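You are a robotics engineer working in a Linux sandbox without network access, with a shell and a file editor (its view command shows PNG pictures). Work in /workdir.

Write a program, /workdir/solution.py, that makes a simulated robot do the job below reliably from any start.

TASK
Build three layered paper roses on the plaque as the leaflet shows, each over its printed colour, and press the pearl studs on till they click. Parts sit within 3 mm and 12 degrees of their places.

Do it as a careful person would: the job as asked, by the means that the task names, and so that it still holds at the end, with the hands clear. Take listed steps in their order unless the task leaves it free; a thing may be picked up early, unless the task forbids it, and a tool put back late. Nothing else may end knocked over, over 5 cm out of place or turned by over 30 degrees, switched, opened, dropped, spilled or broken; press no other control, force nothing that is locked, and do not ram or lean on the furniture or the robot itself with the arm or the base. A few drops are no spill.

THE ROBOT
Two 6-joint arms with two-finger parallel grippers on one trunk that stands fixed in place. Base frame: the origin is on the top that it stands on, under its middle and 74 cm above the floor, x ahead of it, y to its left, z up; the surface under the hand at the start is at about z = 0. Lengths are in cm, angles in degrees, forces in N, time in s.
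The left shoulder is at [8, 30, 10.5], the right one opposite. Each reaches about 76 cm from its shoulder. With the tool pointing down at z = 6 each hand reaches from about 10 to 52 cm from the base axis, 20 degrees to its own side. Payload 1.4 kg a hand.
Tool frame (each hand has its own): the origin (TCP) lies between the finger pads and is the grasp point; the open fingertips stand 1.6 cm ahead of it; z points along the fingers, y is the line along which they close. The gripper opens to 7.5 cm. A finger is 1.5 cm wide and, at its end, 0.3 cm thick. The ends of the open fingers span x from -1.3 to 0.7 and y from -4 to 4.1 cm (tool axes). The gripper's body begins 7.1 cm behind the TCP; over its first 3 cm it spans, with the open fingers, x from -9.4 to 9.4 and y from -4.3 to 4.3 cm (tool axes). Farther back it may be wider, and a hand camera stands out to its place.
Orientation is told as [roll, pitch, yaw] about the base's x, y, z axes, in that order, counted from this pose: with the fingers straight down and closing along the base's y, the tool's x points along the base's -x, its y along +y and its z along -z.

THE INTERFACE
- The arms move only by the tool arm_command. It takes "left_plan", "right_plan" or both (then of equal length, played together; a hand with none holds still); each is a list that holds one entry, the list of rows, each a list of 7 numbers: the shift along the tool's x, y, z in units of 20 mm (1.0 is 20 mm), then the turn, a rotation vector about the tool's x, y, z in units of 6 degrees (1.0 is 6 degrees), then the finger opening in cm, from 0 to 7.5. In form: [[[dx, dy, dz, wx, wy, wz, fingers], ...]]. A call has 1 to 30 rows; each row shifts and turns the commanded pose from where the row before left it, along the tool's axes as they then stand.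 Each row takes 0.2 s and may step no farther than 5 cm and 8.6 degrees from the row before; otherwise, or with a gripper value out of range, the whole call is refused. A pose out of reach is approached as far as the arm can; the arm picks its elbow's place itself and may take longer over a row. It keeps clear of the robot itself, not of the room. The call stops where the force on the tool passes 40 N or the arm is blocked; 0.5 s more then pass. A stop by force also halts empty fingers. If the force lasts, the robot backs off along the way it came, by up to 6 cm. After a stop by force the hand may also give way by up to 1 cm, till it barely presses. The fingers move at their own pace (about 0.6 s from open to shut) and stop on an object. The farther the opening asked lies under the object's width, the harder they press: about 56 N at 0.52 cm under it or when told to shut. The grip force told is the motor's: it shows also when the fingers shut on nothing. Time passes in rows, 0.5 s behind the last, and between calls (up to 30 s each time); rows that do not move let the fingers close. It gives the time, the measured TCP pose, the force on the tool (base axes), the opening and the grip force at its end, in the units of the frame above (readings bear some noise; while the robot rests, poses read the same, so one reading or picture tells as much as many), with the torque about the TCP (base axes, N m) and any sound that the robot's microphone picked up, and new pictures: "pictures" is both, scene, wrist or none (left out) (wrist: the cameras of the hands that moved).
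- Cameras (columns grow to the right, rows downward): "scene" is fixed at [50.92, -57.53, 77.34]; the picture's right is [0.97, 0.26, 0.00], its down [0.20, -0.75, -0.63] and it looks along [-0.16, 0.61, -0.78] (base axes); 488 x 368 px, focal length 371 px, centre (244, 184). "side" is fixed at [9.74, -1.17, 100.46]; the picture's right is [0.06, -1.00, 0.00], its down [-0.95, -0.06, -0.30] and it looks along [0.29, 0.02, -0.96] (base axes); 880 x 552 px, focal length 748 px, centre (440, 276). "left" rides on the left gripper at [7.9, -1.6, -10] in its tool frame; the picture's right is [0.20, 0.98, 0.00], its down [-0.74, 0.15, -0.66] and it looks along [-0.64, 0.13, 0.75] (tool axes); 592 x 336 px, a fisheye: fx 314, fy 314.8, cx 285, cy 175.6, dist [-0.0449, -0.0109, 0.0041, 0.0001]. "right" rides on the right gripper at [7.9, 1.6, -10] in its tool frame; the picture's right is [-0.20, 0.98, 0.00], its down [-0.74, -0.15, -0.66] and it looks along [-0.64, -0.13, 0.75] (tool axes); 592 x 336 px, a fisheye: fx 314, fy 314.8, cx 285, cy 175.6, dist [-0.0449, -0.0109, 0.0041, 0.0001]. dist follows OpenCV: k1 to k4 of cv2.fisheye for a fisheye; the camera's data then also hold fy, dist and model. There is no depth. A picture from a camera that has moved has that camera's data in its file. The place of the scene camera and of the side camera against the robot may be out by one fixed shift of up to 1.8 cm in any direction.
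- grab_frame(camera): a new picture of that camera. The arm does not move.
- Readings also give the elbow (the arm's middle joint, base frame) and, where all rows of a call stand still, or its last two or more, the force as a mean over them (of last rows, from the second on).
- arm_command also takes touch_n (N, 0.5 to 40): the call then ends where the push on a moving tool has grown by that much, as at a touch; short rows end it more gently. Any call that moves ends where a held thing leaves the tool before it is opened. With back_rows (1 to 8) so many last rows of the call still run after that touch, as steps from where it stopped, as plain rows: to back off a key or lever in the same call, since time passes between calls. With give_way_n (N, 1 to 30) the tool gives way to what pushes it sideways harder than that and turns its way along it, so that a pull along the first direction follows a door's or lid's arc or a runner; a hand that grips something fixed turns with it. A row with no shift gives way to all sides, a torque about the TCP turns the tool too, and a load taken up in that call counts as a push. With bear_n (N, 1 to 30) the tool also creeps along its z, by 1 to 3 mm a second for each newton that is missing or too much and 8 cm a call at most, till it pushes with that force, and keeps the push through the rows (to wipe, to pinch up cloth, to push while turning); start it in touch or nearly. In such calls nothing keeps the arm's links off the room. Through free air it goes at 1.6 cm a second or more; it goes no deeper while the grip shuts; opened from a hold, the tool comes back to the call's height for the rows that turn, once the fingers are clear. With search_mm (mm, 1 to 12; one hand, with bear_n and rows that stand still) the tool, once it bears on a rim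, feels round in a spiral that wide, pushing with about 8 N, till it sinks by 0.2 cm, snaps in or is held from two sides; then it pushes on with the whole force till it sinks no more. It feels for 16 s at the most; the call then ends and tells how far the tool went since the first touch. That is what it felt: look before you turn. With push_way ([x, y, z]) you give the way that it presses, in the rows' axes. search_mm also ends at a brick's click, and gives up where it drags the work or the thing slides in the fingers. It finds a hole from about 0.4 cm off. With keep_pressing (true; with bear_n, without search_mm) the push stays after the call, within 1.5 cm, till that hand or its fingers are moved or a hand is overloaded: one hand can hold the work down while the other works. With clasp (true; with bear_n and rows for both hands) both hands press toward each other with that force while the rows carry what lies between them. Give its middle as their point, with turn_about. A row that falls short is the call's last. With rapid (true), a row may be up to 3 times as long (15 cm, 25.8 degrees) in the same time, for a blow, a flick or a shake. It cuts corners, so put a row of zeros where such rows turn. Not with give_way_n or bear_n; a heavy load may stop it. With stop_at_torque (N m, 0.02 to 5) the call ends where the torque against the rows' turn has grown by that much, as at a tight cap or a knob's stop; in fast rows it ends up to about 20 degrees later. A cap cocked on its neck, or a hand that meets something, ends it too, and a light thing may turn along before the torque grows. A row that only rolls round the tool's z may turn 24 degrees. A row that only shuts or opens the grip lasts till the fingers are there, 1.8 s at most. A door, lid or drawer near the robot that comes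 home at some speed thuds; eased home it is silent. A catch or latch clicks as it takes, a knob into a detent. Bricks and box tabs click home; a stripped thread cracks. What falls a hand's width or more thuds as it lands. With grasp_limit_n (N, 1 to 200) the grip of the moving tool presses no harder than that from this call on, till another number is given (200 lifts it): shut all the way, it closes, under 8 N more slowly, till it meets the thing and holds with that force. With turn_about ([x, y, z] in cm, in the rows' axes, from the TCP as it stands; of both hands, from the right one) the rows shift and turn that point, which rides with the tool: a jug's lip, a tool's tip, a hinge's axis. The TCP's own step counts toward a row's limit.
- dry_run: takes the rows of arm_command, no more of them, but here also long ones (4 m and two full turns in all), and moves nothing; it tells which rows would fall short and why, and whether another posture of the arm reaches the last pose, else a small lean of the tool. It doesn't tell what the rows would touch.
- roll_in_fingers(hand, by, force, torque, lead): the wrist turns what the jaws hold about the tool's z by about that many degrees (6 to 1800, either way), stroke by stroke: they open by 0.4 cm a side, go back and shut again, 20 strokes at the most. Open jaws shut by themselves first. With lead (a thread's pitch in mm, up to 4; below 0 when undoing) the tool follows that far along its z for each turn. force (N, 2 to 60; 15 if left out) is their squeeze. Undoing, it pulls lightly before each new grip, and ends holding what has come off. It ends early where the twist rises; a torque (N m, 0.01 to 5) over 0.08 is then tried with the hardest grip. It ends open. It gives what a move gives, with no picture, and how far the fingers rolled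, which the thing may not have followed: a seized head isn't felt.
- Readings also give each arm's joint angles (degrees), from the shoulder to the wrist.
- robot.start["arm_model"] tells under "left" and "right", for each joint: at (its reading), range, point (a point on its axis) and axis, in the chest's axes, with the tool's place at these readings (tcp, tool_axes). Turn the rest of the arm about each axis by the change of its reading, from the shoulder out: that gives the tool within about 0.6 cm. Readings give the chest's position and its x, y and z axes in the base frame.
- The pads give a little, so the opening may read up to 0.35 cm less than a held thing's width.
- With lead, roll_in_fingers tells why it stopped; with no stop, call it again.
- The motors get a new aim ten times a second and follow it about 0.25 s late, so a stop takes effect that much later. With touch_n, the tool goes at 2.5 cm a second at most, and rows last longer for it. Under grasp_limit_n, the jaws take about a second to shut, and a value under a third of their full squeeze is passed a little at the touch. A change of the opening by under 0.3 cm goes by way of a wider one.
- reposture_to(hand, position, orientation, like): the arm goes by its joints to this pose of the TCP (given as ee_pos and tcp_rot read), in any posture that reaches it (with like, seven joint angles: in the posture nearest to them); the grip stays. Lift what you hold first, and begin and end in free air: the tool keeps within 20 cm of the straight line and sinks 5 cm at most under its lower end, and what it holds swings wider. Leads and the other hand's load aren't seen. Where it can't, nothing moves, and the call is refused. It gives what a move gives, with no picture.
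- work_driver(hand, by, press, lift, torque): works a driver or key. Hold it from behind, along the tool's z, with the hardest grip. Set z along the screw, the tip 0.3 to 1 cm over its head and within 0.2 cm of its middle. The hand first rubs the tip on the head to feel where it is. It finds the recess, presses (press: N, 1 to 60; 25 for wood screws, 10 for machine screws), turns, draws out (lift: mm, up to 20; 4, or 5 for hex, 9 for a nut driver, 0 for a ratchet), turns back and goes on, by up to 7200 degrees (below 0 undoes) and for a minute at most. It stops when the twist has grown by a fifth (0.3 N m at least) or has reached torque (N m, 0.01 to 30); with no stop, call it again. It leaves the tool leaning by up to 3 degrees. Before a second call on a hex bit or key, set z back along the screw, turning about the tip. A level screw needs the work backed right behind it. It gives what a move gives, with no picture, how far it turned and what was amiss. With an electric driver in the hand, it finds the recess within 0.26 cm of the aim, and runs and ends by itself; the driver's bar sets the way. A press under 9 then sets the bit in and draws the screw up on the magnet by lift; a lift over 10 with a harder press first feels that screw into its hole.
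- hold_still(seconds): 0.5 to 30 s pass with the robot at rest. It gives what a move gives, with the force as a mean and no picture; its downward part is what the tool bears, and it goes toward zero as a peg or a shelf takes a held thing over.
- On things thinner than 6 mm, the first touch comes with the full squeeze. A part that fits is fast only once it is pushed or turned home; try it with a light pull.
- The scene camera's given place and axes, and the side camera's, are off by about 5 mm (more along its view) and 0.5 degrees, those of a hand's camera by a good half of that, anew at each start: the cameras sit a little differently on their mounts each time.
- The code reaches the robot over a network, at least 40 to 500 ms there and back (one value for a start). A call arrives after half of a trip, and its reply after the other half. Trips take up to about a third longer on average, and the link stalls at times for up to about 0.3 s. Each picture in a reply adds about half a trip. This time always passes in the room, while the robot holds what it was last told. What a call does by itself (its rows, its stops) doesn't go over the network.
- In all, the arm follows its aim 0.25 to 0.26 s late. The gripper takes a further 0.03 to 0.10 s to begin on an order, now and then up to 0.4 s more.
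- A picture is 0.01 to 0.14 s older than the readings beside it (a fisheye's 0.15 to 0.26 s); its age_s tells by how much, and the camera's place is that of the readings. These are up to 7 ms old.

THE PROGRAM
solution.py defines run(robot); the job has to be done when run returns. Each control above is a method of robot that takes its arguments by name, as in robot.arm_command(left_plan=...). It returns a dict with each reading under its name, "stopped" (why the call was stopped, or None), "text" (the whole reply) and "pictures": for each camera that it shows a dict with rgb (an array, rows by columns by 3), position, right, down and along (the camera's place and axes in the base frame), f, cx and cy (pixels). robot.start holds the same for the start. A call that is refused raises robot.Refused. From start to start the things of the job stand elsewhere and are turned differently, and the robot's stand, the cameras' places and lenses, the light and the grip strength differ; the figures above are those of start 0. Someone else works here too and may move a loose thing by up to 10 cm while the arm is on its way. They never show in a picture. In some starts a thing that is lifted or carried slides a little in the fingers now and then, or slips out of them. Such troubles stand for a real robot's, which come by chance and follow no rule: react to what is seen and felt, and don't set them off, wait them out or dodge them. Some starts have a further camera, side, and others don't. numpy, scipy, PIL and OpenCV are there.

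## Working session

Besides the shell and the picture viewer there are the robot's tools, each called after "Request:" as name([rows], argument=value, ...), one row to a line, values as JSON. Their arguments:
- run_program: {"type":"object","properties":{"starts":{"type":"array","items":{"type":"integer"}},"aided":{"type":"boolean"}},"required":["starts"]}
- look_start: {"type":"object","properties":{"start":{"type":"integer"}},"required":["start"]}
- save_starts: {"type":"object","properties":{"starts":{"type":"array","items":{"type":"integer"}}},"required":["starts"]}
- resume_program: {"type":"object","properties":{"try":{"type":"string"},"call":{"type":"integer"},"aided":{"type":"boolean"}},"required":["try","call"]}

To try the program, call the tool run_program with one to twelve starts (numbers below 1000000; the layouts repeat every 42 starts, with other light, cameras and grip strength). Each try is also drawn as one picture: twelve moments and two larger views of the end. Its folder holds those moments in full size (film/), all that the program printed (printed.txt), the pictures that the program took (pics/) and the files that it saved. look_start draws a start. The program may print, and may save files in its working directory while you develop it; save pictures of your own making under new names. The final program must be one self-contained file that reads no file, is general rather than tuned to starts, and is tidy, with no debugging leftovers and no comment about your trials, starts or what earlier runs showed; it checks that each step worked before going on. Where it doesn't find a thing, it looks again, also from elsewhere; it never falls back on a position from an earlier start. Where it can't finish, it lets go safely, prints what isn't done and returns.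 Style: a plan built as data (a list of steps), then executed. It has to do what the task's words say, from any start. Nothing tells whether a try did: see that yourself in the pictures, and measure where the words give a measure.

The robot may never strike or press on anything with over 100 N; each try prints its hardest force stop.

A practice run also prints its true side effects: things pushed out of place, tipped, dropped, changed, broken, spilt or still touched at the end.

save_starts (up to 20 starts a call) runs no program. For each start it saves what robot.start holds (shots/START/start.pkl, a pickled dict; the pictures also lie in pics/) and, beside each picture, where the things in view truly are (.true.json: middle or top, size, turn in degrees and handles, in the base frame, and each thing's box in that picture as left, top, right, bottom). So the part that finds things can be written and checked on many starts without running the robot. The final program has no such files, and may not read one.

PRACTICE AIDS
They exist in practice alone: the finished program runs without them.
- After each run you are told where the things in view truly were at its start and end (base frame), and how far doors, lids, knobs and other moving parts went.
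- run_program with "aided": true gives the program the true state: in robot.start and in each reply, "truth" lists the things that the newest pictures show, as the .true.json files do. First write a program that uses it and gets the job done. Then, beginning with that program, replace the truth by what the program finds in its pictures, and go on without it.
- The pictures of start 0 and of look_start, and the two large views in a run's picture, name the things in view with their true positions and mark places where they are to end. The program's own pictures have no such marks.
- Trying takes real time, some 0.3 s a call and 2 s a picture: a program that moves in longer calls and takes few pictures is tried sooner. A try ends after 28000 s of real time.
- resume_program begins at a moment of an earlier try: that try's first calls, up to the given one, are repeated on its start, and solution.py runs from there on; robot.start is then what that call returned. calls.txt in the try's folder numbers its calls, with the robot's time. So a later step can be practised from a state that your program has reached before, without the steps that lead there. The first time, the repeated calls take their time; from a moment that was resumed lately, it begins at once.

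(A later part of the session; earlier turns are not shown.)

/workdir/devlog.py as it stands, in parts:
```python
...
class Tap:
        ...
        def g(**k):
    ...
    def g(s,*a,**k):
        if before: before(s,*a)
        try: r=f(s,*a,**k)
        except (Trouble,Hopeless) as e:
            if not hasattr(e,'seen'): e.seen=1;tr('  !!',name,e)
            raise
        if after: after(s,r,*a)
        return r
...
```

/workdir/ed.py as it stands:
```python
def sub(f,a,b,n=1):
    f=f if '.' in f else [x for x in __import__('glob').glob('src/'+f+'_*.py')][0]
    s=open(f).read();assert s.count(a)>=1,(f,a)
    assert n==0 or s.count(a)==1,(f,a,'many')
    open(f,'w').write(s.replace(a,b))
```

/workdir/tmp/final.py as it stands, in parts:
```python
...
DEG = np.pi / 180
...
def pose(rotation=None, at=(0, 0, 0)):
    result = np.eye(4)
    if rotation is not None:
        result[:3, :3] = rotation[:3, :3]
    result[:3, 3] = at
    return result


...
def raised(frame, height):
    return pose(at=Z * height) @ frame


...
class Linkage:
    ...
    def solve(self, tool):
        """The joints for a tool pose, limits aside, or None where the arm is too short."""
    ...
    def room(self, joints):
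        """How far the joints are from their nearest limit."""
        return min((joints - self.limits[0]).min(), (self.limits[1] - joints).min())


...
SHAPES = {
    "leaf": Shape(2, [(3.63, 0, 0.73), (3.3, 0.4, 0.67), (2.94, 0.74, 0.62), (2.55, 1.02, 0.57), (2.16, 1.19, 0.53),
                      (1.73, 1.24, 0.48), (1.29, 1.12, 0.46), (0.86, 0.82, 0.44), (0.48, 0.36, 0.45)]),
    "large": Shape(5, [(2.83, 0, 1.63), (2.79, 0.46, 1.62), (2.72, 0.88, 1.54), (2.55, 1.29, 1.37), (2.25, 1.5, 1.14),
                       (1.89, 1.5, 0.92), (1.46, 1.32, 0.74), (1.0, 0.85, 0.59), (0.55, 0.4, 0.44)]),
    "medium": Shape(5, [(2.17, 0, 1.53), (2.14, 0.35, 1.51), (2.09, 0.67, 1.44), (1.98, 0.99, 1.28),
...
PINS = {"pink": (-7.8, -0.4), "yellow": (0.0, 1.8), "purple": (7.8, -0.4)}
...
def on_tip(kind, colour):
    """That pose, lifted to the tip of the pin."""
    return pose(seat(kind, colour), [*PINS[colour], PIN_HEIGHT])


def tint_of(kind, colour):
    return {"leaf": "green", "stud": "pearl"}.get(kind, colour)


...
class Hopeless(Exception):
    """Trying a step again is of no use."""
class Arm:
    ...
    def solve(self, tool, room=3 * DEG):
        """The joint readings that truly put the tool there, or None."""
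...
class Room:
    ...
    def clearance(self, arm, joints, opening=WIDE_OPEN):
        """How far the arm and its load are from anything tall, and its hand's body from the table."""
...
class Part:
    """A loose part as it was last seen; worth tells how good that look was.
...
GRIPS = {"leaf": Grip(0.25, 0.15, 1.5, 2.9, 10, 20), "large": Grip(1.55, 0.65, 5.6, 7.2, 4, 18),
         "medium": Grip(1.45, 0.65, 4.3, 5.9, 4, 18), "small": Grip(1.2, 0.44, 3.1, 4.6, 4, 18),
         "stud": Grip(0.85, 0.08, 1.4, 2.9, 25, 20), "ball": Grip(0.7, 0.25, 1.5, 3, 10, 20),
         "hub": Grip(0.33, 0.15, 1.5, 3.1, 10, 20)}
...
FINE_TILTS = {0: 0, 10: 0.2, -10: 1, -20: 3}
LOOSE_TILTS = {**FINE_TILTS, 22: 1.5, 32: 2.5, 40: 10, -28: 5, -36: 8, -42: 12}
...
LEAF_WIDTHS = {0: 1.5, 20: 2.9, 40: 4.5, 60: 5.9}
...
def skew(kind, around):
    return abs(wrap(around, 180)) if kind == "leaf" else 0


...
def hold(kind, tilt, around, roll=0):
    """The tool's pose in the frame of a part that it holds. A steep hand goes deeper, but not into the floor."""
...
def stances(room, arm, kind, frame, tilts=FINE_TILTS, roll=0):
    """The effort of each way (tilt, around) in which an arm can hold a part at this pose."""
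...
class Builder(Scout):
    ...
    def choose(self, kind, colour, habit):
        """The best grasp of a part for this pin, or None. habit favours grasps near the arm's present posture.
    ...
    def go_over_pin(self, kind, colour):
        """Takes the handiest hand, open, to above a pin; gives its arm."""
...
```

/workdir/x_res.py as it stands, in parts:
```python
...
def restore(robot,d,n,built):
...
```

```bash
cd /workdir && sed -n 270,455p src/i_build.py; cat t90.py x_res.py t95.py
```

```text
            turns[kind] = rim_support(view, shape, inverse(view.frame) @ frame)[1]
        free = free & (1 - cv2.dilate(silhouette(view, shape, frame), np.ones((5, 5))))
    return turns


class Builder(Scout):
    """Picks parts up and puts them on the pins."""

    def __init__(self, robot):
        super().__init__(robot)
        self.clicked = dict.fromkeys(PINS, False)
        self.last_seen, self.failed, self.first_held = None, [], None
        self.times_slid = self.times_set_down = 0

    def choose(self, kind, colour, habit):
        """The best grasp of a part for this pin, or None. habit favours grasps near the arm's present posture.

        What has been tried without getting the part there costs more each time.
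        """
        def cost(grasp):
            tried = sum(np.exp(-norm(grasp.joints - joints) ** 2 / 0.2) for joints in self.failed)
            slid = 0 if grasp.shift is None else self.times_slid
            return grasp.cost + habit * norm(grasp.joints - grasp.arm.joints) + 3 * tried + slid ** 2

        def total(order):
            first, *others = (ways[part][pin] for part, pin in zip(order, pins))
            return 1.02 * min(map(cost, first), default=50) + sum(min([50] + [g.cost for g in rest]) for rest in others)

        tint = tint_of(kind, colour)
        pins = [colour] + [pin for pin in PINS if pin != colour != tint and kind not in self.built[pin]]
        at_pin = {pin: {arm: stances(self.room, arm, kind, self.room.plaque @ on_tip(kind, pin))
                        for arm in self.arms} for pin in pins}
        ways, detour = {}, DETOUR + self.times_set_down ** 2 / 2
        for part in self.lying(kind, tint)[:len(pins)]:
            if kind == "stud":
                self.room.trays = [clear_of(tray, part.middle) for tray in self.room.trays]
            ways[part] = grasps(self.room, self.arms, part, self.things(but=part), at_pin, detour)
        part = min(itertools.permutations(ways), key=total)[0]
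        self.last_seen = part.place
        easy = sorted((grasp for grasp in ways[part][colour] if cost(grasp) < SLIDING), key=cost)[:12]
        grasp = next(filter(self.can_take, easy), None) if len(self.failed) < 3 else None
        if grasp is None:
            scene = self.room, self.arms, part, self.things(but=part)
            further = grasps(*scene, at_pin, detour, ROLLS)[colour] if kind == "stud" else slides(*scene)
            grasp = next(filter(self.can_take, sorted(ways[part][colour] + further, key=cost)[:60]), None)
        if grasp is None:
            self.parts.remove(part)
            self.missed.append(part)
        return grasp

    def can_take(self, grasp):
        """Whether the robot lets the arm go to a grasp, and a little nearer to its own body still."""
        arm, tool = grasp.arm, grasp.part.frame @ grasp.hold
        nearer = pose(at=1.2 * self.room.toward_robot(grasp.part.place) - 0.3 * Z) @ tool
        goals = [arm.approach(frame) for frame in (overhead(tool), overhead(nearer), nearer, tool)]
        self.park(arm.partner)
        return arm.can_follow([drawn_in(arm.joints, 1), drawn_in(grasp.joints, 1), *goals])

    def fetch(self, kind, colour):
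        """Goes to a part for this pin and takes it, wherever it lies by now; gives the grasp."""
        tint, in_view = tint_of(kind, colour), []
        for attempt in range(10):
            if not any(part.worth > WELL_SEEN for part in self.lying(kind, tint)):
                self.search(kind, tint, self.last_seen)
            grasp = self.choose(kind, colour, 0.1 + attempt ** 2 * bool(in_view))
            if grasp is None:
                in_view = []
                continue
            arm, tool = grasp.arm, grasp.part.frame @ grasp.hold
            above = arm.approach(overhead(tool))
            away = offset(arm.tool, arm.tool_at(above))
            self.failed.append(grasp.joints)
            if grasp.part in in_view and norm(away[:3]) < 2.5 and norm(away[3:]) < 40 * DEG:
                (self.pick_up if grasp.shift is None else self.slide)(grasp)
                self.failed.clear()
                return grasp
            self.go(arm, above, opening=grasp.grip.opening, grasp_limit_n=200)
            self.failed.pop()
            in_view = self.look_under(arm, grasp.part)
        raise Trouble("no hand gets to it")

    def look_under(self, arm, part):
        """Looks at a part that should be under the hand; gives the parts that are seen."""
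        view = arm.look()
        if part.fallen and self.follow(part, view):
            self.room.trays = [fit_tray(view, tray) for tray in self.room.trays]
            return [part]
        self.parts.remove(part)
        found = self.notice(view)
        if not any(other.is_a(part.kind, part.tint) and norm(other.place - part.place) < 4 for other in found):
            self.missed.append(part)
        return found

    def miss(self, grasp, text):
        """Gives the trouble of a failed grasp. A fallen part is looked for anew, any other at every second miss."""
        if grasp.part in self.parts and (grasp.part.fallen or len(self.failed) % 2 == 0):
            self.parts.remove(grasp.part)
            self.missed.append(grasp.part)
        return Trouble(text)

    def reach_down(self, grasp, on_plaque=None):
        """Lowers the fingers to their place at a part, which is loose or has a pose on the plaque; gives the part."""
        arm, part = grasp.arm, grasp.part
        for _ in range(3):
            arm.move(arm.approach(raised(part.frame @ grasp.hold, 1.5)), opening=grasp.grip.opening)
            if on_plaque is not None:
                part.frame = self.track_plaque(arm.look()).plaque @ on_plaque
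            elif part.fallen:
                part = self.follow(part, arm.look()) and part
            else:
                part = part.refit(arm.look(), scatter([0.15, 0.15, 0.04], 0.01, 0.02))
            if not part:
                raise self.miss(grasp, "it isn't under the hand")
            goal = carry(part.frame @ grasp.hold, TIP)
            if norm((goal - carry(arm.tool, TIP))[:2]) < 0.6:
                break
        arm.creep(TIP, goal + Z * 0.45, ANY_WAY, 0.25, 2, 0.7)
        arm.creep(TIP, goal, ANY_WAY, 0.11, 4, 0.2 * grasp.grip.depth)
        arm.relax()
        if not arm.creep(TIP, goal, ANY_WAY, 0.35, 2, 0.2):
            arm.relax()
            raise self.miss(grasp, "the fingers don't get down to it")
        return part

    def slide(self, grasp):
        arm, part = grasp.arm, self.reach_down(grasp)
        steps = np.linspace(0, grasp.shift, int(norm(grasp.shift) / 0.8)) - 0.7 * Z
        arm.move(*[arm.approach(pose(at=step) @ arm.tool) for step in steps], loaded=True)
        arm.relax()
        self.rise(arm)
        grasp.part.frame = pose(at=grasp.shift) @ part.frame
        self.times_slid += 1

    def pick_up(self, grasp):
        arm, part, grip = grasp.arm, self.reach_down(grasp), grasp.grip
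        held = inverse(arm.tool) @ part.frame
        held[:3, 3] -= Y * carry(held, Z * grip.height)[1]
        before, narrowest = arm.tool, min(grip.width, GRIPS[part.kind].width)
        for _ in range(3):
            arm.command([], opening=0, rest=8, grasp_limit_n=grip.force)
            if arm.width < narrowest + 0.15:
                break
        if not narrowest - 0.45 < arm.width < grip.width + 0.45:
            raise self.miss(grasp, "the fingers missed it")
        self.parts.remove(grasp.part)
        arm.load, arm.held = part, held
        self.watch_load(arm, np.hypot([0.15, 0.06, 0.04], offset(before, arm.tool)[:3]), 3 * DEG, 0)
        arm.move(arm.approach(raised(arm.tool, 1.5)), arm.approach(overhead(arm.tool)))
        self.watch_load(arm)
        self.first_held = arm.held

    def watch_load(self, arm, shift=(0.1, 0.04, 0.3), tilt=6 * DEG, least=0.8):
        """Looks how the part sits in the fingers; a change under least pixels is noise. Gives the view."""
        part = arm.load
        if arm.width < 0.3:
            arm.lose_load()
        view = arm.look()
        part.frame = arm.tool @ arm.held
        tilt, enough = (tilt, 0.5) if part.shape.lobes else (0.005, 0.72)
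        axes = block_diag(*[arm.held[:3, :3]] * 2)
        fitted = not part.fallen and part.refit(view, axes.T @ scatter(shift, tilt, tilt) @ axes, enough=enough)
        if fitted:
            before, after = (view.pixels(carry(state.frame, part.shape.corners)) for state in (part, fitted))
            if norm(after - before, axis=1).mean() > least:
                arm.load, arm.held = fitted, inverse(arm.tool) @ fitted.frame
        return view

    def let_go(self, arm, wide=False):
        arm.relax()
        opening = WIDE_OPEN if wide else min(arm.width + RELEASES[arm.load.kind].opening, WIDE_OPEN)
        for _ in range(3):
            arm.command([], opening=opening, rest=4)
            if arm.width > opening - 0.15:
                break
        arm.load = None
        self.rise(arm)

    def rise(self, arm):
        arm.creep(TIP, carry(arm.tool, TIP) + Z * 1.2, ANY_WAY, 0.5, 2)
        arm.move(arm.approach(raised(overhead(arm.tool), 0.5), 45 * DEG))

    def set_down(self, arm, colour):
        """Lays the held part on free ground from where it can be taken to its pin, as upright as the hand can.

        A fallen stud goes on a dark tray, against which it shows whether it stands.
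        """
from dev import *
import pickle as _pk
exec(open('x_res.py').read())
b=restore(None,'043_start129',1074,(5,5,4))
b.can_take=lambda g:True
for fallen in (False,True):
  b.failed=[]
  for i in range(4):
    b.parts=[Part('stud','pearl',pose(at=[64.9,-31.05,0]),.15,fallen)]
    t=time.time();g=b.choose('stud','purple',.1);b.failed.append(g.joints)
    print(time.time()-t,g.cost,g.grip,np.round(g.joints/DEG),g.direct,np.arcsin(inverse(g.hold)[1,2])/DEG)
    a=g.arm;tool=g.part.frame@g.hold;j=a.approach(overhead(tool));print('  over',np.round(j/DEG),b.room.clearance(a,j,2.4))
a.load,a.held,a.width=g.part,inverse(g.hold),1.4
sp=free_spots(b.room,[],[a],b.room.plaque[:3,3],0)[0];c,t=min(ways_down(b.room,a,sp,b.things()),key=lambda w:w[0]);print(sp,c,lean(t@a.held)/DEG)
# development only: a Builder as it was at a call of an earlier try
def restore(robot,d,n,built):
    L,s=_pk.load(open('/workdir/runs/'+d+'/log.pkl','rb'))
    class Rb: start=s
    b=Builder(Rb);A={a.name:a for a in b.arms}
    for l in L[:n]:
        if 'frame' in l: a=A[l['arm']];a.mount,a.balance,a.error=l['mount'],l['balance'],l['error']
        if 'room' in l: b.room=Room.__new__(Room);b.room.__dict__.update(l['room'])
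        if 'held' in l: b.H=l['held']
        if 'left_ee_pos' in l['r']:
            for a in A.values():
                a.note(l['r']);a.robot=robot;a.aim=a.joints
                if a.name+'_plan' in l['kw']: a.opening=l['kw'][a.name+'_plan'][0][-1][6]
    b.built={c:list(SHAPES)[:k] for c,k in zip(PINS,built)};b.deadline=b.clock()+900
    return b
# offline: the planning loop with ideal hands
from dev import *
import re
best={}
for d in sorted(os.listdir('runs')):
    n=int(d.split('start')[1])%42
    if os.path.exists(f'runs/{d}/log.pkl') and os.path.exists(f'runs/{d}/trace.txt') and 'plaque [' in open(f'runs/{d}/trace.txt').read(1000): best[n]=d
rng=np.random.default_rng(int(sys.argv[1]))
noise=float(sys.argv[2])
class Sim(Builder):
    def can_take(s,g):
        tool=g.part.frame@g.hold
        return all(g.arm.approach(f) is not None for f in (tool,overhead(tool)))
    def go(s,arm,j,**k):
        if j is None: raise Trouble('no way')
        arm.joints=j
    def watch_load(s,*a,**k): pass
    def let_go(s,arm,wide=False): arm.load=None
for n in map(int,sys.argv[3:]):
    m=re.search(r'#(\d+) plaque',open(f'runs/{best[n]}/trace.txt').read(3000));last=int(m.group(1)) if m else 66
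    A,V,LOG=replay('runs/'+best[n],lambda i:i<=last);del LOG
    b=Sim.__new__(Sim);b.arms=list(A.values());b.parts=[];b.missed=[];b.built={c:[] for c in PINS}
    b.room=room=Room(V,[a.linkage.base for a in b.arms],plaque_of(V))
    room.plaque=pose(at=[*rng.normal(0,noise,2),0])@room.plaque
    for a in b.arms:
        a.move=lambda *j,**k:True
        def settle(tool,*x,a=a,**k): a.joints=a.approach(tool)
        a.settle=settle
    T=json.load(open(f'shots/{n}/pics/000_scene.true.json'));T=T if isinstance(T,list) else T['things']
    for t in T:
        k,ti=kt(t['name'])
        if k and 'leaflet' not in t['name']: b.parts.append(Part(k,ti,pose(turn(Z*t['yaw']*DEG),[*t['centre'][:2],t['foot_top_z'][0]]),1))
    out=[]
    for k in SHAPES:
        for c in PINS:
            b.failed=[];b.times_slid=b.times_set_down=0;story=''
            if not b.lying(k,tint_of(k,c)): b.built[c].append(k);continue
            for i in range(10):
                g=b.choose(k,c,.1)
                if i==0: at=b.last_seen
                if g is None: story+=' NONE!!';break
                if g.shift is not None:
                    g.part.frame=pose(at=g.shift*(1-.9/norm(g.shift)))@g.part.frame;b.times_slid+=1;story+=' S';continue
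                b.parts.remove(g.part)
                if g.direct: story+=' D%.0f'%g.cost;break
                g.arm.load,g.arm.held,g.arm.width=g.part,inverse(g.hold),g.grip.width;story+=' %s%.0f'%(g.arm.name[0],g.cost)
                try: b.set_down(g.arm,c)
                except Trouble as e: story+=' !!'+str(e);g.arm.load=None;break
            else: story+=' LOOP!!'
            if i>1 or '!' in story or g.cost>7: out.append('%s(%.0f,%.0f)%s'%(k,*at[:2],story))
            b.built[c].append(k)
    print(n,'; '.join(out),flush=True)
```

```bash
cd /workdir; grep -n "EXAMINE\|CHOOSE\|follow\|FOLLOW" runs/045_start137/trace.txt | tail -12 | cut -c1-220; grep -n "plaque \[" runs/045_start160/trace.txt | tail -3 | cut -c1-200; grep -n "def clearance" -A22 src/f_room.py; grep -n "on_robot" -B2 -A8 src/*.py | head -80; grep -n "def vantages" -A25 src/f_room.py; tail -5 runs/045_start160/trace.txt | cut -c1-200
```

```text
533:#1292     follow 0.94 False [54.71 -1.84  0.71]
536:#1313   EXAMINE stud pearl [54.71 -1.84  0.00] -> (array([54.38, -1.92,  0.71]), 0, True, False) None
538:#1323     follow 0.93 False [54.73 -1.82  0.71]
541:#1344   EXAMINE stud pearl [54.73 -1.82  0.00] -> (array([54.41, -1.92,  0.71]), 0, True, False) None
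543:#1354     follow 0.92 False [54.71 -1.82  0.71]
546:#1375   EXAMINE stud pearl [54.71 -1.82  0.00] -> (array([54.42, -1.90,  0.71]), 0, True, False) None
548:#1385     follow 0.93 False [54.62 -1.85  0.71]
551:#1406   EXAMINE stud pearl [54.62 -1.85  0.00] -> (array([54.40, -1.92,  0.71]), 0, True, False) None
553:#1416     follow 0.91 False [54.65 -1.77  0.71]
556:#1437   EXAMINE stud pearl [54.65 -1.77  0.00] -> (array([54.38, -1.91,  0.71]), 0, True, False) None
558:#1447     follow 0.91 False [54.68 -1.76  0.71]
561:#1468   EXAMINE stud pearl [54.68 -1.76  0.00] -> (array([54.51, -1.91,  0.71]), 0, True, False) None
1:#61 plaque [ 19.20 -21.63] -171 foot 55.0 trays 2 st-pe(50,19)0.07 me-pi(17,-49)0.13 me-ye(32,-50)0.14 me-pu(36,-65)0.12 sm-pu(26,-65)0.11 st-pe(54,-54)0.08 st-pe(39,-60)0.13 la-ye(47,7)0.11 le-gr(1
168:    def clearance(self, arm, joints, opening=WIDE_OPEN):
169-        """How far the arm and its load are from anything tall, and its hand's body from the table."""
170-        places, wrist, ideal = arm.linkage.chain(joints + joint_errors(joints, arm.error))
171-        tool = arm.tool_at(joints)
172-        links = carry(inverse(ideal), np.r_[carry(wrist, [X * 0, X * 4.5]), np.linspace(places[2], places[1], 4)[:3]])
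173-        middles, radii = carry(tool, np.r_[HAND_BALLS[:, :3], links]), np.r_[HAND_BALLS[:, 3], 3.6, 3.6, 4.5, 4, 4]
174-        fingers = carry(tool, np.r_[finger_points(opening), arm.load_points()])
175-        return min((np.minimum(self.gaps(middles), middles[:, 2]) - radii).min(), self.gaps(fingers).min() + 1)
176-
177-    def routes(self, arm, goal):
178-        """Lists of joint goals that lead there, those that keep the fingers high and the arm well clear first."""
179-        def risk(goals):
180-            legs = zip([arm.joints] + goals, goals)
181-            path = np.concatenate([np.linspace(a, b, 2 + int(norm((a - b)[:5]) / (2 * DEG) + abs(a - b)[5] * 6))
182-                                   for a, b in legs])
183-            tips = np.array([carry(arm.tool_at(joints), fingers)[:, 2].min() for joints in path])
184-            free = np.array([self.clearance(arm, joints, arm.opening) for joints in path])
185-            too_low = min(tips[0], tips[-1], TRAVEL_HEIGHT) - 0.4 - tips.min()
186-            too_near = min(free[0], free[-1], 3) - 0.4 - free.min()
187-            return 100 * max(too_low, too_near, 0) + (np.maximum(4.5 - free, 0) ** 2).sum() + len(path) / 20
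188-
189-        fingers = finger_points(arm.opening)
190-        routes = [[goal]] + [[drawn_in(arm.joints, share), drawn_in(goal, share), goal] for share in (0.25, 0.6, 1)]
src/f_room.py-157-        return np.minimum.reduce([stand, self.wall - x, mast, *posts])
src/f_room.py-158-
src/f_room.py:159:    def on_robot(self, place):
src/f_room.py-160-        """Whether a place lies on the mast's foot or on an arm's base plate."""
src/f_room.py-161-        on_plate = any((abs(place[:2] - base) < BASE_PLATE_HALF + 0.7).all() for base in self.bases)
src/f_room.py-162-        return on_plate or norm(place[:2]) < 6.5
src/f_room.py-163-
src/f_room.py-164-    def toward_robot(self, place):
src/f_room.py-165-        """The direction from a place to the nearest of the robot's posts."""
src/f_room.py-166-        return np.r_[unit(min((post - place[:2] for post in [np.zeros(2), *self.bases]), key=norm)), 0]
src/f_room.py-167-
--
src/g_spot.py-77-    middle = view.on_level(patch.mean(0), 1.0)
src/g_spot.py-78-    distance = norm(middle - view.frame[:3, 3])
src/g_spot.py:79:    if distance > 58 or view.frame[2, 3] < 0.3 * distance or middle[0] < 2 or room.on_robot(middle):
src/g_spot.py-80-        return None
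src/g_spot.py-81-    mask = np.zeros_like(view.free)
src/g_spot.py-82-    mask[patch[:, 1], patch[:, 0]] = 1
src/g_spot.py-83-    floor, fits = room.floor(middle), []
src/g_spot.py-84-    for kind in KINDS[tint]:
src/g_spot.py-85-        shape = SHAPES[kind]
src/g_spot.py-86-        frames = [pose(turn(Z * angle), [*middle[:2], floor]) for angle in np.arange(0, shape.period, 12 * DEG)]
src/g_spot.py-87-        if 0.3 < len(patch) / max(cv2.countNonZero(silhouette(view, shape, frames[0])), 1) < 2.2:
194:    def vantages(self, arm, point, distances):
195-        """Joints that show this point ahead of the fingers, from the first distance that has any; steepest first."""
196-        bearing = np.arctan2(*(point[:2] - arm.linkage.base)[::-1])
197-        sight, found = unit(np.array([0, -0.25, 1])), []
198-        for angles in itertools.product((5, -10, -25, -40), (-30, 0, 30), (-100, -60, 0, 60, 100)):
199-            turned = turn(Z * bearing) @ Rotation.from_euler("YXZ", angles, degrees=True).as_matrix() @ TOOL_DOWN
200-            tool = pose(turned, point - turned @ carry(arm.mount, sight * distances[0]))
201-            joints = arm.solve(tool)
202-            high = carry(tool, finger_points(WIDE_OPEN))[:, 2].min() > TRAVEL_HEIGHT + 1.4
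203-            if joints is not None and high and self.clearance(arm, joints) > 4:
204-                found.append((((tool @ arm.mount)[:3, :3] @ sight)[2], joints))
205-        if not found and distances[1:]:
206-            return self.vantages(arm, point, distances[1:])
207-        return [joints for _, joints in sorted(found, key=lambda entry: entry[0])]
#944   !! secure it isn't on its pin
#944 MOUNT stud purple
#944   !! mount the part below it is missing
#944 SECURE stud purple
#944   !! secure it isn't on its pin
```

```bash
cd /workdir && cat > t96.py <<'E'
from dev import *
import pickle as _pk
exec(open('x_res.py').read())
b=restore(None,'045_start160',200,(0,0,0))
print(b.room.plaque[:3,3])
for c in PINS:
  for k in SHAPES:
    f=b.room.plaque@on_tip(k,c)
    for a in b.arms:
      s=stances(b.room,a,k,f,LOOSE_TILTS)
      d={}
      for (t,ar),v in s.items():
        if skew(k,ar)==0: d[t]=min(d.get(t,99),round(v,1))
      print(c,k,np.round(f[:2,3],1),a.name,d)
E
python t96.py; grep -n "truly\|plaque" runs/045_start160/printed.txt | head; sed -n 1,40p runs/045_start160/trace.txt | cut -c1-160; grep -n "def solve" -A28 src/e_arm.py | head -90
```

```text
[ 19.201 -21.629   1.6  ]
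pink leaf [ 26.8 -20. ] left {-28: np.float64(2.5), -36: np.float64(0.7), -42: np.float64(0.9)}
pink leaf [ 26.8 -20. ] right {0: np.float64(1.0), 10: np.float64(0.1), 22: np.float64(0.1)}
pink large [ 26.8 -20. ] left {32: np.float64(1.5), 40: np.float64(1.7), -28: np.float64(0.0), -36: np.float64(0.0), -42: np.float64(0.0)}
pink large [ 26.8 -20. ] right {0: np.float64(0.3), 10: np.float64(0.0), 22: np.float64(0.0), 32: np.float64(0.2), 40: np.float64(0.5), -36: np.float64(3.6)}
pink medium [ 26.8 -20. ] left {32: np.float64(1.5), 40: np.float64(1.7), -28: np.float64(0.0), -36: np.float64(0.0), -42: np.float64(0.0)}
pink medium [ 26.8 -20. ] right {0: np.float64(0.3), 10: np.float64(0.0), 22: np.float64(0.0), 32: np.float64(0.2), 40: np.float64(0.5), -36: np.float64(3.5)}
pink small [ 26.8 -20. ] left {32: np.float64(1.5), 40: np.float64(1.7), -28: np.float64(0.0), -36: np.float64(0.0), -42: np.float64(0.0)}
pink small [ 26.8 -20. ] right {0: np.float64(0.3), 10: np.float64(0.0), 22: np.float64(0.0), 32: np.float64(0.2), 40: np.float64(0.5), -36: np.float64(3.5)}
pink stud [ 26.8 -20. ] left {22: np.float64(2.9), 32: np.float64(1.4), 40: np.float64(1.7), -28: np.float64(0.0), -36: np.float64(0.0), -42: np.float64(0.0)}
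pink stud [ 26.8 -20. ] right {0: np.float64(0.3), 10: np.float64(0.0), 22: np.float64(0.0), 32: np.float64(0.3), 40: np.float64(0.6), -42: np.float64(4.0)}
yellow leaf [ 19.5 -23.4] left {}
yellow leaf [ 19.5 -23.4] right {22: np.float64(0.0), 32: np.float64(0.0)}
yellow large [ 19.5 -23.4] left {22: np.float64(4.0), 32: np.float64(1.5), 40: np.float64(1.8), -28: np.float64(0.0), -36: np.float64(0.0), -42: np.float64(0.0)}
yellow large [ 19.5 -23.4] right {22: np.float64(0.6), 32: np.float64(0.0), 40: np.float64(0.2)}
yellow medium [ 19.5 -23.4] left {22: np.float64(3.9), 32: np.float64(1.5), 40: np.float64(1.8), -28: np.float64(0.0), -36: np.float64(0.0), -42: np.float64(0.0)}
yellow medium [ 19.5 -23.4] right {22: np.float64(0.5), 32: np.float64(0.0), 40: np.float64(0.2)}
yellow small [ 19.5 -23.4] left {22: np.float64(3.8), 32: np.float64(1.5), 40: np.float64(1.8), -28: np.float64(0.0), -36: np.float64(0.0), -42: np.float64(0.0)}
yellow small [ 19.5 -23.4] right {22: np.float64(0.4), 32: np.float64(0.0), 40: np.float64(0.2)}
yellow stud [ 19.5 -23.4] left {-28: np.float64(0.0), -36: np.float64(0.0), -42: np.float64(0.0)}
yellow stud [ 19.5 -23.4] right {22: np.float64(0.2), 32: np.float64(0.0), 40: np.float64(0.2)}
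purple leaf [ 11.4 -22.5] left {}
purple leaf [ 11.4 -22.5] right {}
purple large [ 11.4 -22.5] left {40: np.float64(2.7), -36: np.float64(1.9), -42: np.float64(0.7)}
purple large [ 11.4 -22.5] right {32: np.float64(2.4), 40: np.float64(1.7)}
purple medium [ 11.4 -22.5] left {40: np.float64(2.7), -36: np.float64(1.9), -42: np.float64(0.7)}
purple medium [ 11.4 -22.5] right {32: np.float64(2.4), 40: np.float64(1.7)}
purple small [ 11.4 -22.5] left {40: np.float64(2.6), -36: np.float64(1.8), -42: np.float64(0.6)}
purple small [ 11.4 -22.5] right {32: np.float64(2.3), 40: np.float64(0.9)}
purple stud [ 11.4 -22.5] left {40: np.float64(2.3), -36: np.float64(1.6), -42: np.float64(0.3)}
purple stud [ 11.4 -22.5] right {32: np.float64(2.0), 40: np.float64(0.6)}
#61 plaque [ 19.20 -21.63] -171 foot 55.0 trays 2 st-pe(50,19)0.07 me-pi(17,-49)0.13 me-ye(32,-50)0.14 me-pu(36,-65)0.12 sm-pu(26,-65)0.11 st-pe(54,-54)0.08 st-
#61 MOUNT leaf pink
#62   choose right cost 1.1 tilt 0 spin -17 direct 1 1.5 [37.96 -4.75  0.40]  lean 0
#67   choose right cost 1.1 tilt 0 spin -13 direct 1 1.5 [37.74 -4.40  0.37]  lean 1
#71     down [-0.02 -0.01  0.18] 65
#72     down [ 0.05  0.00  0.06] 65
#73     down [-0.05  0.02 -0.02] 65
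#75     held [-0.10 -0.03  1.67] lean 13 z 0.32 0.99 1.44
#77     held [-0.04 -0.02  1.73] lean 14 z 6.63 0.83 1.44
#77   !! bring_over_pin the hand can't bring it to the pin as it holds it
#81     held [-0.03 -0.06  1.64] lean 4 z 7.08 0.94 1.44
#87   set down [ 33.87 -37.99  -0.00] tool lean 13 part lean 4 [-15.00   1.00 110.00  55.00  -3.00  -8.00] None
#88   choose right cost 0.4 tilt 10 spin -8 direct 1 1.5 [ 33.87 -37.99  -0.00]  lean 0
#93   choose right cost 0.4 tilt 10 spin -7 direct 1 1.5 [ 33.67 -37.81  -0.03]  lean 0
#96     down [ 0.05  0.07  0.06] 96
#100     down [ 0.05 -0.01 -0.15] 96
#101     down [ 0.06 -0.04 -0.25] 96
#103     held [-0.21 -0.03  1.88] lean 6 z -0.11 0.98 1.44
#105     held [-0.21 -0.03  1.88] lean 5 z 6.66 1.0 1.44
#109     held [-0.21 -0.03  1.88] lean 0 z 6.73 1.01 1.44
#109       tip [-0.95 -2.24 -2.83] sd [ 0.01  0.03  0.06] true [ 0.00  0.00 -2.45] [5.4, 4.1, 1.9]
#112   over [ 35   6 113  67  -6  28]
#113     held [-0.21 -0.03  1.88] lean 1 z 5.08 0.99 1.44
#113       tip [-0.11 -0.19 -1.12] sd [ 0.01  0.02  0.04] true [ 0.00  0.00 -2.45] [-0.5, 1.3, 1.1]
#116     held [-0.21 -0.03  1.88] lean 2 z 4.36 0.95 1.44
#116       tip [-0.03 -0.05 -0.44] sd [ 0.01  0.02  0.04] true [ 0.00  0.00 -2.45] [-2.9, -1.3, 0.5]
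#121     held [-0.21 -0.03  1.88] lean 4 z 3.69 0.96 1.44
#121       tip [ 0.03  0.07  0.24] sd [ 0.01  0.02  0.03] true [ 0.00  0.00 -2.45] [-1.8, 0.0, 1.7]
#123     held [-0.21 -0.03  1.88] lean 5 z 3.02 0.93 1.44
#123       tip [-0.01 -0.02  0.87] sd [ 0.01  0.02  0.03] true [ 0.00  0.00 -2.45] [-2.7, -0.5, 2.3]
#128     rim 0.97
#128   =>  
#128 MOUNT leaf yellow
#132   choose left cost 8.0 tilt -0 spin 7 direct 0 0 [ 37.16   4.73   0.36] [ 1.25  2.17  0.00] lean 0
#137   choose left cost 8.0 tilt 0 spin 7 direct 0 0 [ 37.47   4.49   0.37] [-1.77  1.77  0.00] lean 0
#137   SLIDE
#140     down [ 0.15 -0.13  0.21] 68
#143     down [ 0.01  0.02 -0.07] 68
#144     down [ 0.05  0.09 -0.16] 68
#149   choose left cost 8.0 tilt 0 spin 6 direct 0 0 [ 35.78   6.46   0.31] [ 2.50  0.00  0.00] lean 1
93:    def solve(self, tool, room=3 * DEG):
94-        """The joint readings that truly put the tool there, or None."""
95-        hand = nudged(np.eye(4), self.error[6:12])
96-        true = self.linkage.solve(inverse(self.footing(self.error)) @ tool @ inverse(hand))
97-        plain = self.linkage.solve(tool)
98-        if true is None or plain is None:
99-            return None
100-        joints = true - joint_errors(true - joint_errors(true, self.error), self.error)
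101-        return joints if min(self.linkage.room(joints), self.linkage.room(plain) - DEG) > room else None
102-
103-    def approach(self, tool, most=18 * DEG):
104-        """Joints that put the fingertips there, with the hand leaning out no more than spares the elbow; or None.
105-
106-        Close to the arm's base, the hand has little room to lean and may have to hover lower instead.
107-        """
108-        tip = carry(tool, TIP)
109-        outward = np.r_[tip[:2] - self.linkage.base, 0]
110-        axis, close, joints = np.cross(unit(outward), Z), norm(outward) < CLOSE_TO_BASE, None
111-        for angle in np.arange(0, 13 * DEG if close else most, DEG):
112-            nearly, joints = joints, self.solve(pose(turn(axis * angle), tip) @ pose(at=-tip) @ tool)
113-            if joints is not None and (nearly is not None or joints[2] > 28 * DEG):
114-                break
115-        for drop in np.arange(0.5, tip[2] - 2.9, 0.5):
116-            if close and joints is None:
117-                joints = self.solve(raised(tool, -drop))
118-        return joints
119-
120-    def snap(self):
121-        """A raw picture, with the readings that belong to it."""
```

```bash
cd /workdir && cat > p1.py <<'E'
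from ed import sub
sub('h','''LOOSE_TILTS = {**FINE_TILTS, 22: 1.5, 32: 2.5, 40: 10, -28: 5, -36: 8, -42: 12}''','''SPARE_TILTS = {22: 1.5, -28: 5}
LOOSE_TILTS = {**FINE_TILTS, **SPARE_TILTS, 32: 2.5, 40: 10, -36: 8, -42: 12}''')
sub('h','''    ways = itertools.product(tilts, range(0, 360, GRIPS[kind].step))
    tools = {(tilt, around): frame @ hold(kind, tilt, around, roll)
             for tilt, around in ways if skew(kind, around) in ([0] if tilts is FINE_TILTS else LEAF_WIDTHS)}''','''    ways = itertools.product(tilts, range(0, 360, GRIPS[kind].step))
    skews = [0] if tilts in (FINE_TILTS, SPARE_TILTS) else LEAF_WIDTHS
    tools = {way: frame @ hold(kind, *way, roll) for way in ways if skew(kind, way[1]) in skews}''')
sub('h','''def grasps(room,''','''def pin_stances(room, arms, kind, frame):
    """Each arm's stances with a part on a pin: nearly upright ones or, where no arm has any, steeper ones."""
    ways = {arm: stances(room, arm, kind, frame, FINE_TILTS) for arm in arms}
    return ways if any(ways.values()) else {arm: stances(room, arm, kind, frame, SPARE_TILTS) for arm in arms}


def grasps(room,''')
sub('h','frame, tilts=FINE_TILTS, roll=0)','frame, tilts, roll=0)')
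sub('i','''        at_pin = {pin: {arm: stances(self.room, arm, kind, self.room.plaque @ on_tip(kind, pin))
                        for arm in self.arms} for pin in pins}
''','''        at_pin = {pin: pin_stances(self.room, self.arms, kind, self.room.plaque @ on_tip(kind, pin)) for pin in pins}
        if not any(at_pin[colour].values()):
            raise Hopeless("no hand gets to its pin")
''')
sub('i','''                for arm in self.arms for way, cost in stances(self.room, arm, "stud", frame).items()]''','''                for arm, there in pin_stances(self.room, self.arms, "stud", frame).items()
                for way, cost in there.items()]''')
sub('i','''        for arm in self.arms:
            for (tilt, around), cost in stances(self.room, arm, kind, part.frame).items():''','''        for arm, there in pin_stances(self.room, self.arms, kind, part.frame).items():
            for (tilt, around), cost in there.items():''')
sub('i','''    def choose(self, kind, colour, habit):
        """The best grasp of a part for this pin, or None. habit favours grasps near the arm's present posture.

        What has been tried without getting the part there costs more each time.
''','''    def choose(self, kind, colour, habit, earlier=None):
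        """The best grasp of a part for this pin, or None. habit favours grasps near the arm's present posture.

        What has been tried without getting the part there costs more each time.
        The earlier choice stands if there is no other and it still just fits.
''')
sub('i','''        if grasp is None:
            self.parts.remove(part)
            self.missed.append(part)
        return grasp
''','''        if grasp is None and earlier and earlier.part is part and self.just_fits(earlier):
            grasp = earlier
        if grasp is None:
            self.parts.remove(part)
            self.missed.append(part)
        return grasp

    def just_fits(self, grasp):
        joints = grasp.arm.solve(raised(grasp.part.frame @ grasp.hold, 1))
        return joints is not None and self.room.clearance(grasp.arm, joints, grasp.grip.opening) > 0.5
''')
sub('i','''        tint, in_view = tint_of(kind, colour), []
''','''        tint, in_view, grasp = tint_of(kind, colour), [], None
''')
sub('i','0.1 + attempt ** 2 * bool(in_view))','0.1 + attempt ** 2 * bool(in_view), grasp)')
E
python p1.py; cat > t97.py <<'E'
from dev import *
import pickle as _pk
exec(open('x_res.py').read())
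b=restore(None,'045_start137',1292,(5,5,4))
b.can_take=lambda g:True
p=Part('stud','pearl',pose(at=[54.4,-1.92,0]),1,True)
b.parts=[p];g=b.choose('stud','purple',.1);print(g.cost,g.grip,np.round(g.joints/DEG))
p.frame=pose(at=[54.73,-1.82,0])
g2=b.choose('stud','purple',1.1,g);print(g2 is g, g2 and g2.cost, b.room.clearance(g.arm,g.arm.solve(raised(p.frame@g.hold,1)),2.4))
b=restore(None,'045_start160',200,(1,0,0));b.can_take=lambda g:True
for c in PINS:
    b.parts=[Part('leaf','green',pose(at=[35,-20,0]),1)]
    try: g=b.choose('leaf',c,.1);print(c,g.cost,g.direct)
    except Hopeless as e: print(c,e)
b.go=lambda *a,**k:print('go',a[1])
print(b.go_over_pin('leaf','yellow').name)
E
head -12 dev.py; (python t97.py &  python t95.py 1 0.5 10 & python t95.py 1 0.5 14 & wait); cat src/*.py > tmp/final.py; awk 'length>120' src/*.py; python tmp/names.py tmp/final.py | grep -v "unused local"; grep -n "choose" devlog.py
```

```text
import glob,pickle,json,sys,os,time
for f in sorted(glob.glob('src/*.py')): exec(compile(open(f).read(),f,'exec'))
from mont import mont
np.set_printoptions(precision=3,suppress=True,linewidth=200)
def looks(d):
    LOG,s=pickle.load(open(d+'/log.pkl','rb'))
    L=[l for l in LOG if 'look' in l]
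    for l in L: l['pic']=l['look']['pictures'][l['arm']]
    return L,s
def readpose(r,n): return pose(Rotation.from_euler('xyz',r[n+'_tcp_rot'],degrees=True).as_matrix()@TOOL_DOWN,r[n+'_ee_pos'])
def crop(rgb,x0,y0,x1,y1,s,gamma=1,grid=0,pts=()):
    im=(255*(rgb[y0:y1,x0:x1,::-1]/255.)**gamma).astype(np.uint8)
34.32130149440734 Grip(height=0.7, depth=0.25, width=1.5, opening=2.4, force=10, step=20) [-30.  52.  53.  46.   1.  56.]
True 34.32130149440734 0.9815154491526217
pink 0.39819839464290174 True
yellow 2.2869237388423076 True
purple no hand gets to its pin
go [ 0.692  0.04   2.078  1.386 -0.143  0.254]
right
unused []
73:    wrapm(Builder,'choose',lambda s,g,*a:g and tr('  choose %s cost %.1f tilt %.0f spin %.0f direct %d'%(g.arm.name,g.cost,np.arcsin(g.hold[2,0])/DEG,g.joints[5]/DEG,g.direct),g.grip.width,g.part.place,'' if g.shift is None else g.shift,'lean %.0f'%(lean(g.part.frame)/DEG)))
Traceback (most recent call last):
  File "/workdir/t95.py", line 47, in <module>
    try: b.set_down(g.arm,c)
         ~~~~~~~~~~^^^^^^^^^
  File "src/i_build.py", line 470, in set_down
    taker = min(self.arms, key=effort_at_pin)
  File "src/i_build.py", line 465, in effort_at_pin
    there = stances(self.room, other, part.kind, self.room.plaque @ on_tip(part.kind, colour))
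TypeError: stances() missing 1 required positional argument: 'tilts'
Traceback (most recent call last):
  File "/workdir/t95.py", line 47, in <module>
    try: b.set_down(g.arm,c)
         ~~~~~~~~~~^^^^^^^^^
  File "src/i_build.py", line 470, in set_down
    taker = min(self.arms, key=effort_at_pin)
  File "src/i_build.py", line 465, in effort_at_pin
    there = stances(self.room, other, part.kind, self.room.plaque @ on_tip(part.kind, colour))
TypeError: stances() missing 1 required positional argument: 'tilts'
```

```bash
cd /workdir && sed -n 458,473p src/i_build.py; grep -n "stances(" src/*.py; cat > p2.py <<'E'
from ed import sub
sub('i','''            there = stances(self.room, other, part.kind, self.room.plaque @ on_tip(part.kind, colour))
''','')
sub('i','for way, cost in there.items()), default=np.inf)','for way, cost in at_pin[other].items()), default=np.inf)')
sub('i','''        taker = min(self.arms, key=effort_at_pin)''','''        at_pin = pin_stances(self.room, self.arms, part.kind, self.room.plaque @ on_tip(part.kind, colour))
        taker = min(self.arms, key=effort_at_pin)''')
E
python p2.py;  sed -n 458,473p src/i_build.py; (python t95.py 1 0.5 10 & python t95.py 1 0.5 14 & wait); cat src/*.py > tmp/final.py; awk 'length>120' src/*.py; python tmp/names.py tmp/final.py | grep -v "unused local"; cat src/*.py > solution.py; python -c "import solution"; grep -n "open(\|pickle\|truth" solution.py; cp -r src src_v046
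```

```text
    def set_down(self, arm, colour):
        """Lays the held part on free ground from where it can be taken to its pin, as upright as the hand can.

        A fallen stud goes on a dark tray, against which it shows whether it stands.
        """
        def effort_at_pin(other):
            there = stances(self.room, other, part.kind, self.room.plaque @ on_tip(part.kind, colour))
            least = min((cost + TILTS[way[0]] for way, cost in there.items()), default=np.inf)
            return max(least, 1) + abs(norm(pin[:2] - other.linkage.base) - 28) / 20

        part, pin, things = arm.load, carry(self.room.plaque, [*PINS[colour], 0]), self.things()
        taker = min(self.arms, key=effort_at_pin)
        ways, on_tray = [], 15 * (part.kind == "stud" and part.fallen)
        for spot in free_spots(self.room, self.parts + self.missed, [arm] if on_tray else [arm, taker], pin, on_tray):
            ways += ways_down(self.room, arm, spot, things)
src/h_grasp.py:100:def stances(room, arm, kind, frame, tilts, roll=0):
src/h_grasp.py:110:def pin_stances(room, arms, kind, frame):
src/h_grasp.py:112:    ways = {arm: stances(room, arm, kind, frame, FINE_TILTS) for arm in arms}
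src/h_grasp.py:113:    return ways if any(ways.values()) else {arm: stances(room, arm, kind, frame, SPARE_TILTS) for arm in arms}
src/h_grasp.py:126:        for (tilt, around), cost in stances(room, arm, name, frame, tilts, roll).items():
src/i_build.py:301:        at_pin = {pin: pin_stances(self.room, self.arms, kind, self.room.plaque @ on_tip(kind, pin)) for pin in pins}
src/i_build.py:465:            there = stances(self.room, other, part.kind, self.room.plaque @ on_tip(part.kind, colour))
src/i_build.py:589:                for arm, there in pin_stances(self.room, self.arms, "stud", frame).items()
src/i_build.py:603:        for arm, there in pin_stances(self.room, self.arms, kind, part.frame).items():

    def set_down(self, arm, colour):
        """Lays the held part on free ground from where it can be taken to its pin, as upright as the hand can.

        A fallen stud goes on a dark tray, against which it shows whether it stands.
        """
        def effort_at_pin(other):
            least = min((cost + TILTS[way[0]] for way, cost in at_pin[other].items()), default=np.inf)
            return max(least, 1) + abs(norm(pin[:2] - other.linkage.base) - 28) / 20

        part, pin, things = arm.load, carry(self.room.plaque, [*PINS[colour], 0]), self.things()
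        at_pin = pin_stances(self.room, self.arms, part.kind, self.room.plaque @ on_tip(part.kind, colour))
        taker = min(self.arms, key=effort_at_pin)
        ways, on_tray = [], 15 * (part.kind == "stud" and part.fallen)
        for spot in free_spots(self.room, self.parts + self.missed, [arm] if on_tray else [arm, taker], pin, on_tray):
            ways += ways_down(self.room, arm, spot, things)
10 
14 
unused []
782:    """Drives one arm by its joints and knows how its readings differ from the truth."""
```

```bash
cd /workdir && sed -i 's/knows how its readings differ from the truth\./knows how far its readings are off./' src/e_arm.py && cat src/*.py > solution.py && python -c "import solution" && rm -rf src_v046 && cp -r src src_v046 && wc -l solution.py && head -20 solution.py
```

```text
2501 solution.py
"""Builds three layered paper roses on the pins of a plaque and presses the pearl studs on.

Lengths are in cm and angles in radians. A pose is a 4 x 4 matrix.
"""
import contextlib
import copy
import functools
import itertools
import re
from collections import namedtuple

import cv2
import numpy as np
from scipy import ndimage
from scipy.linalg import block_diag
from scipy.optimize import least_squares
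from scipy.spatial import KDTree
from scipy.spatial.transform import Rotation

DEG = np.pi / 180
```

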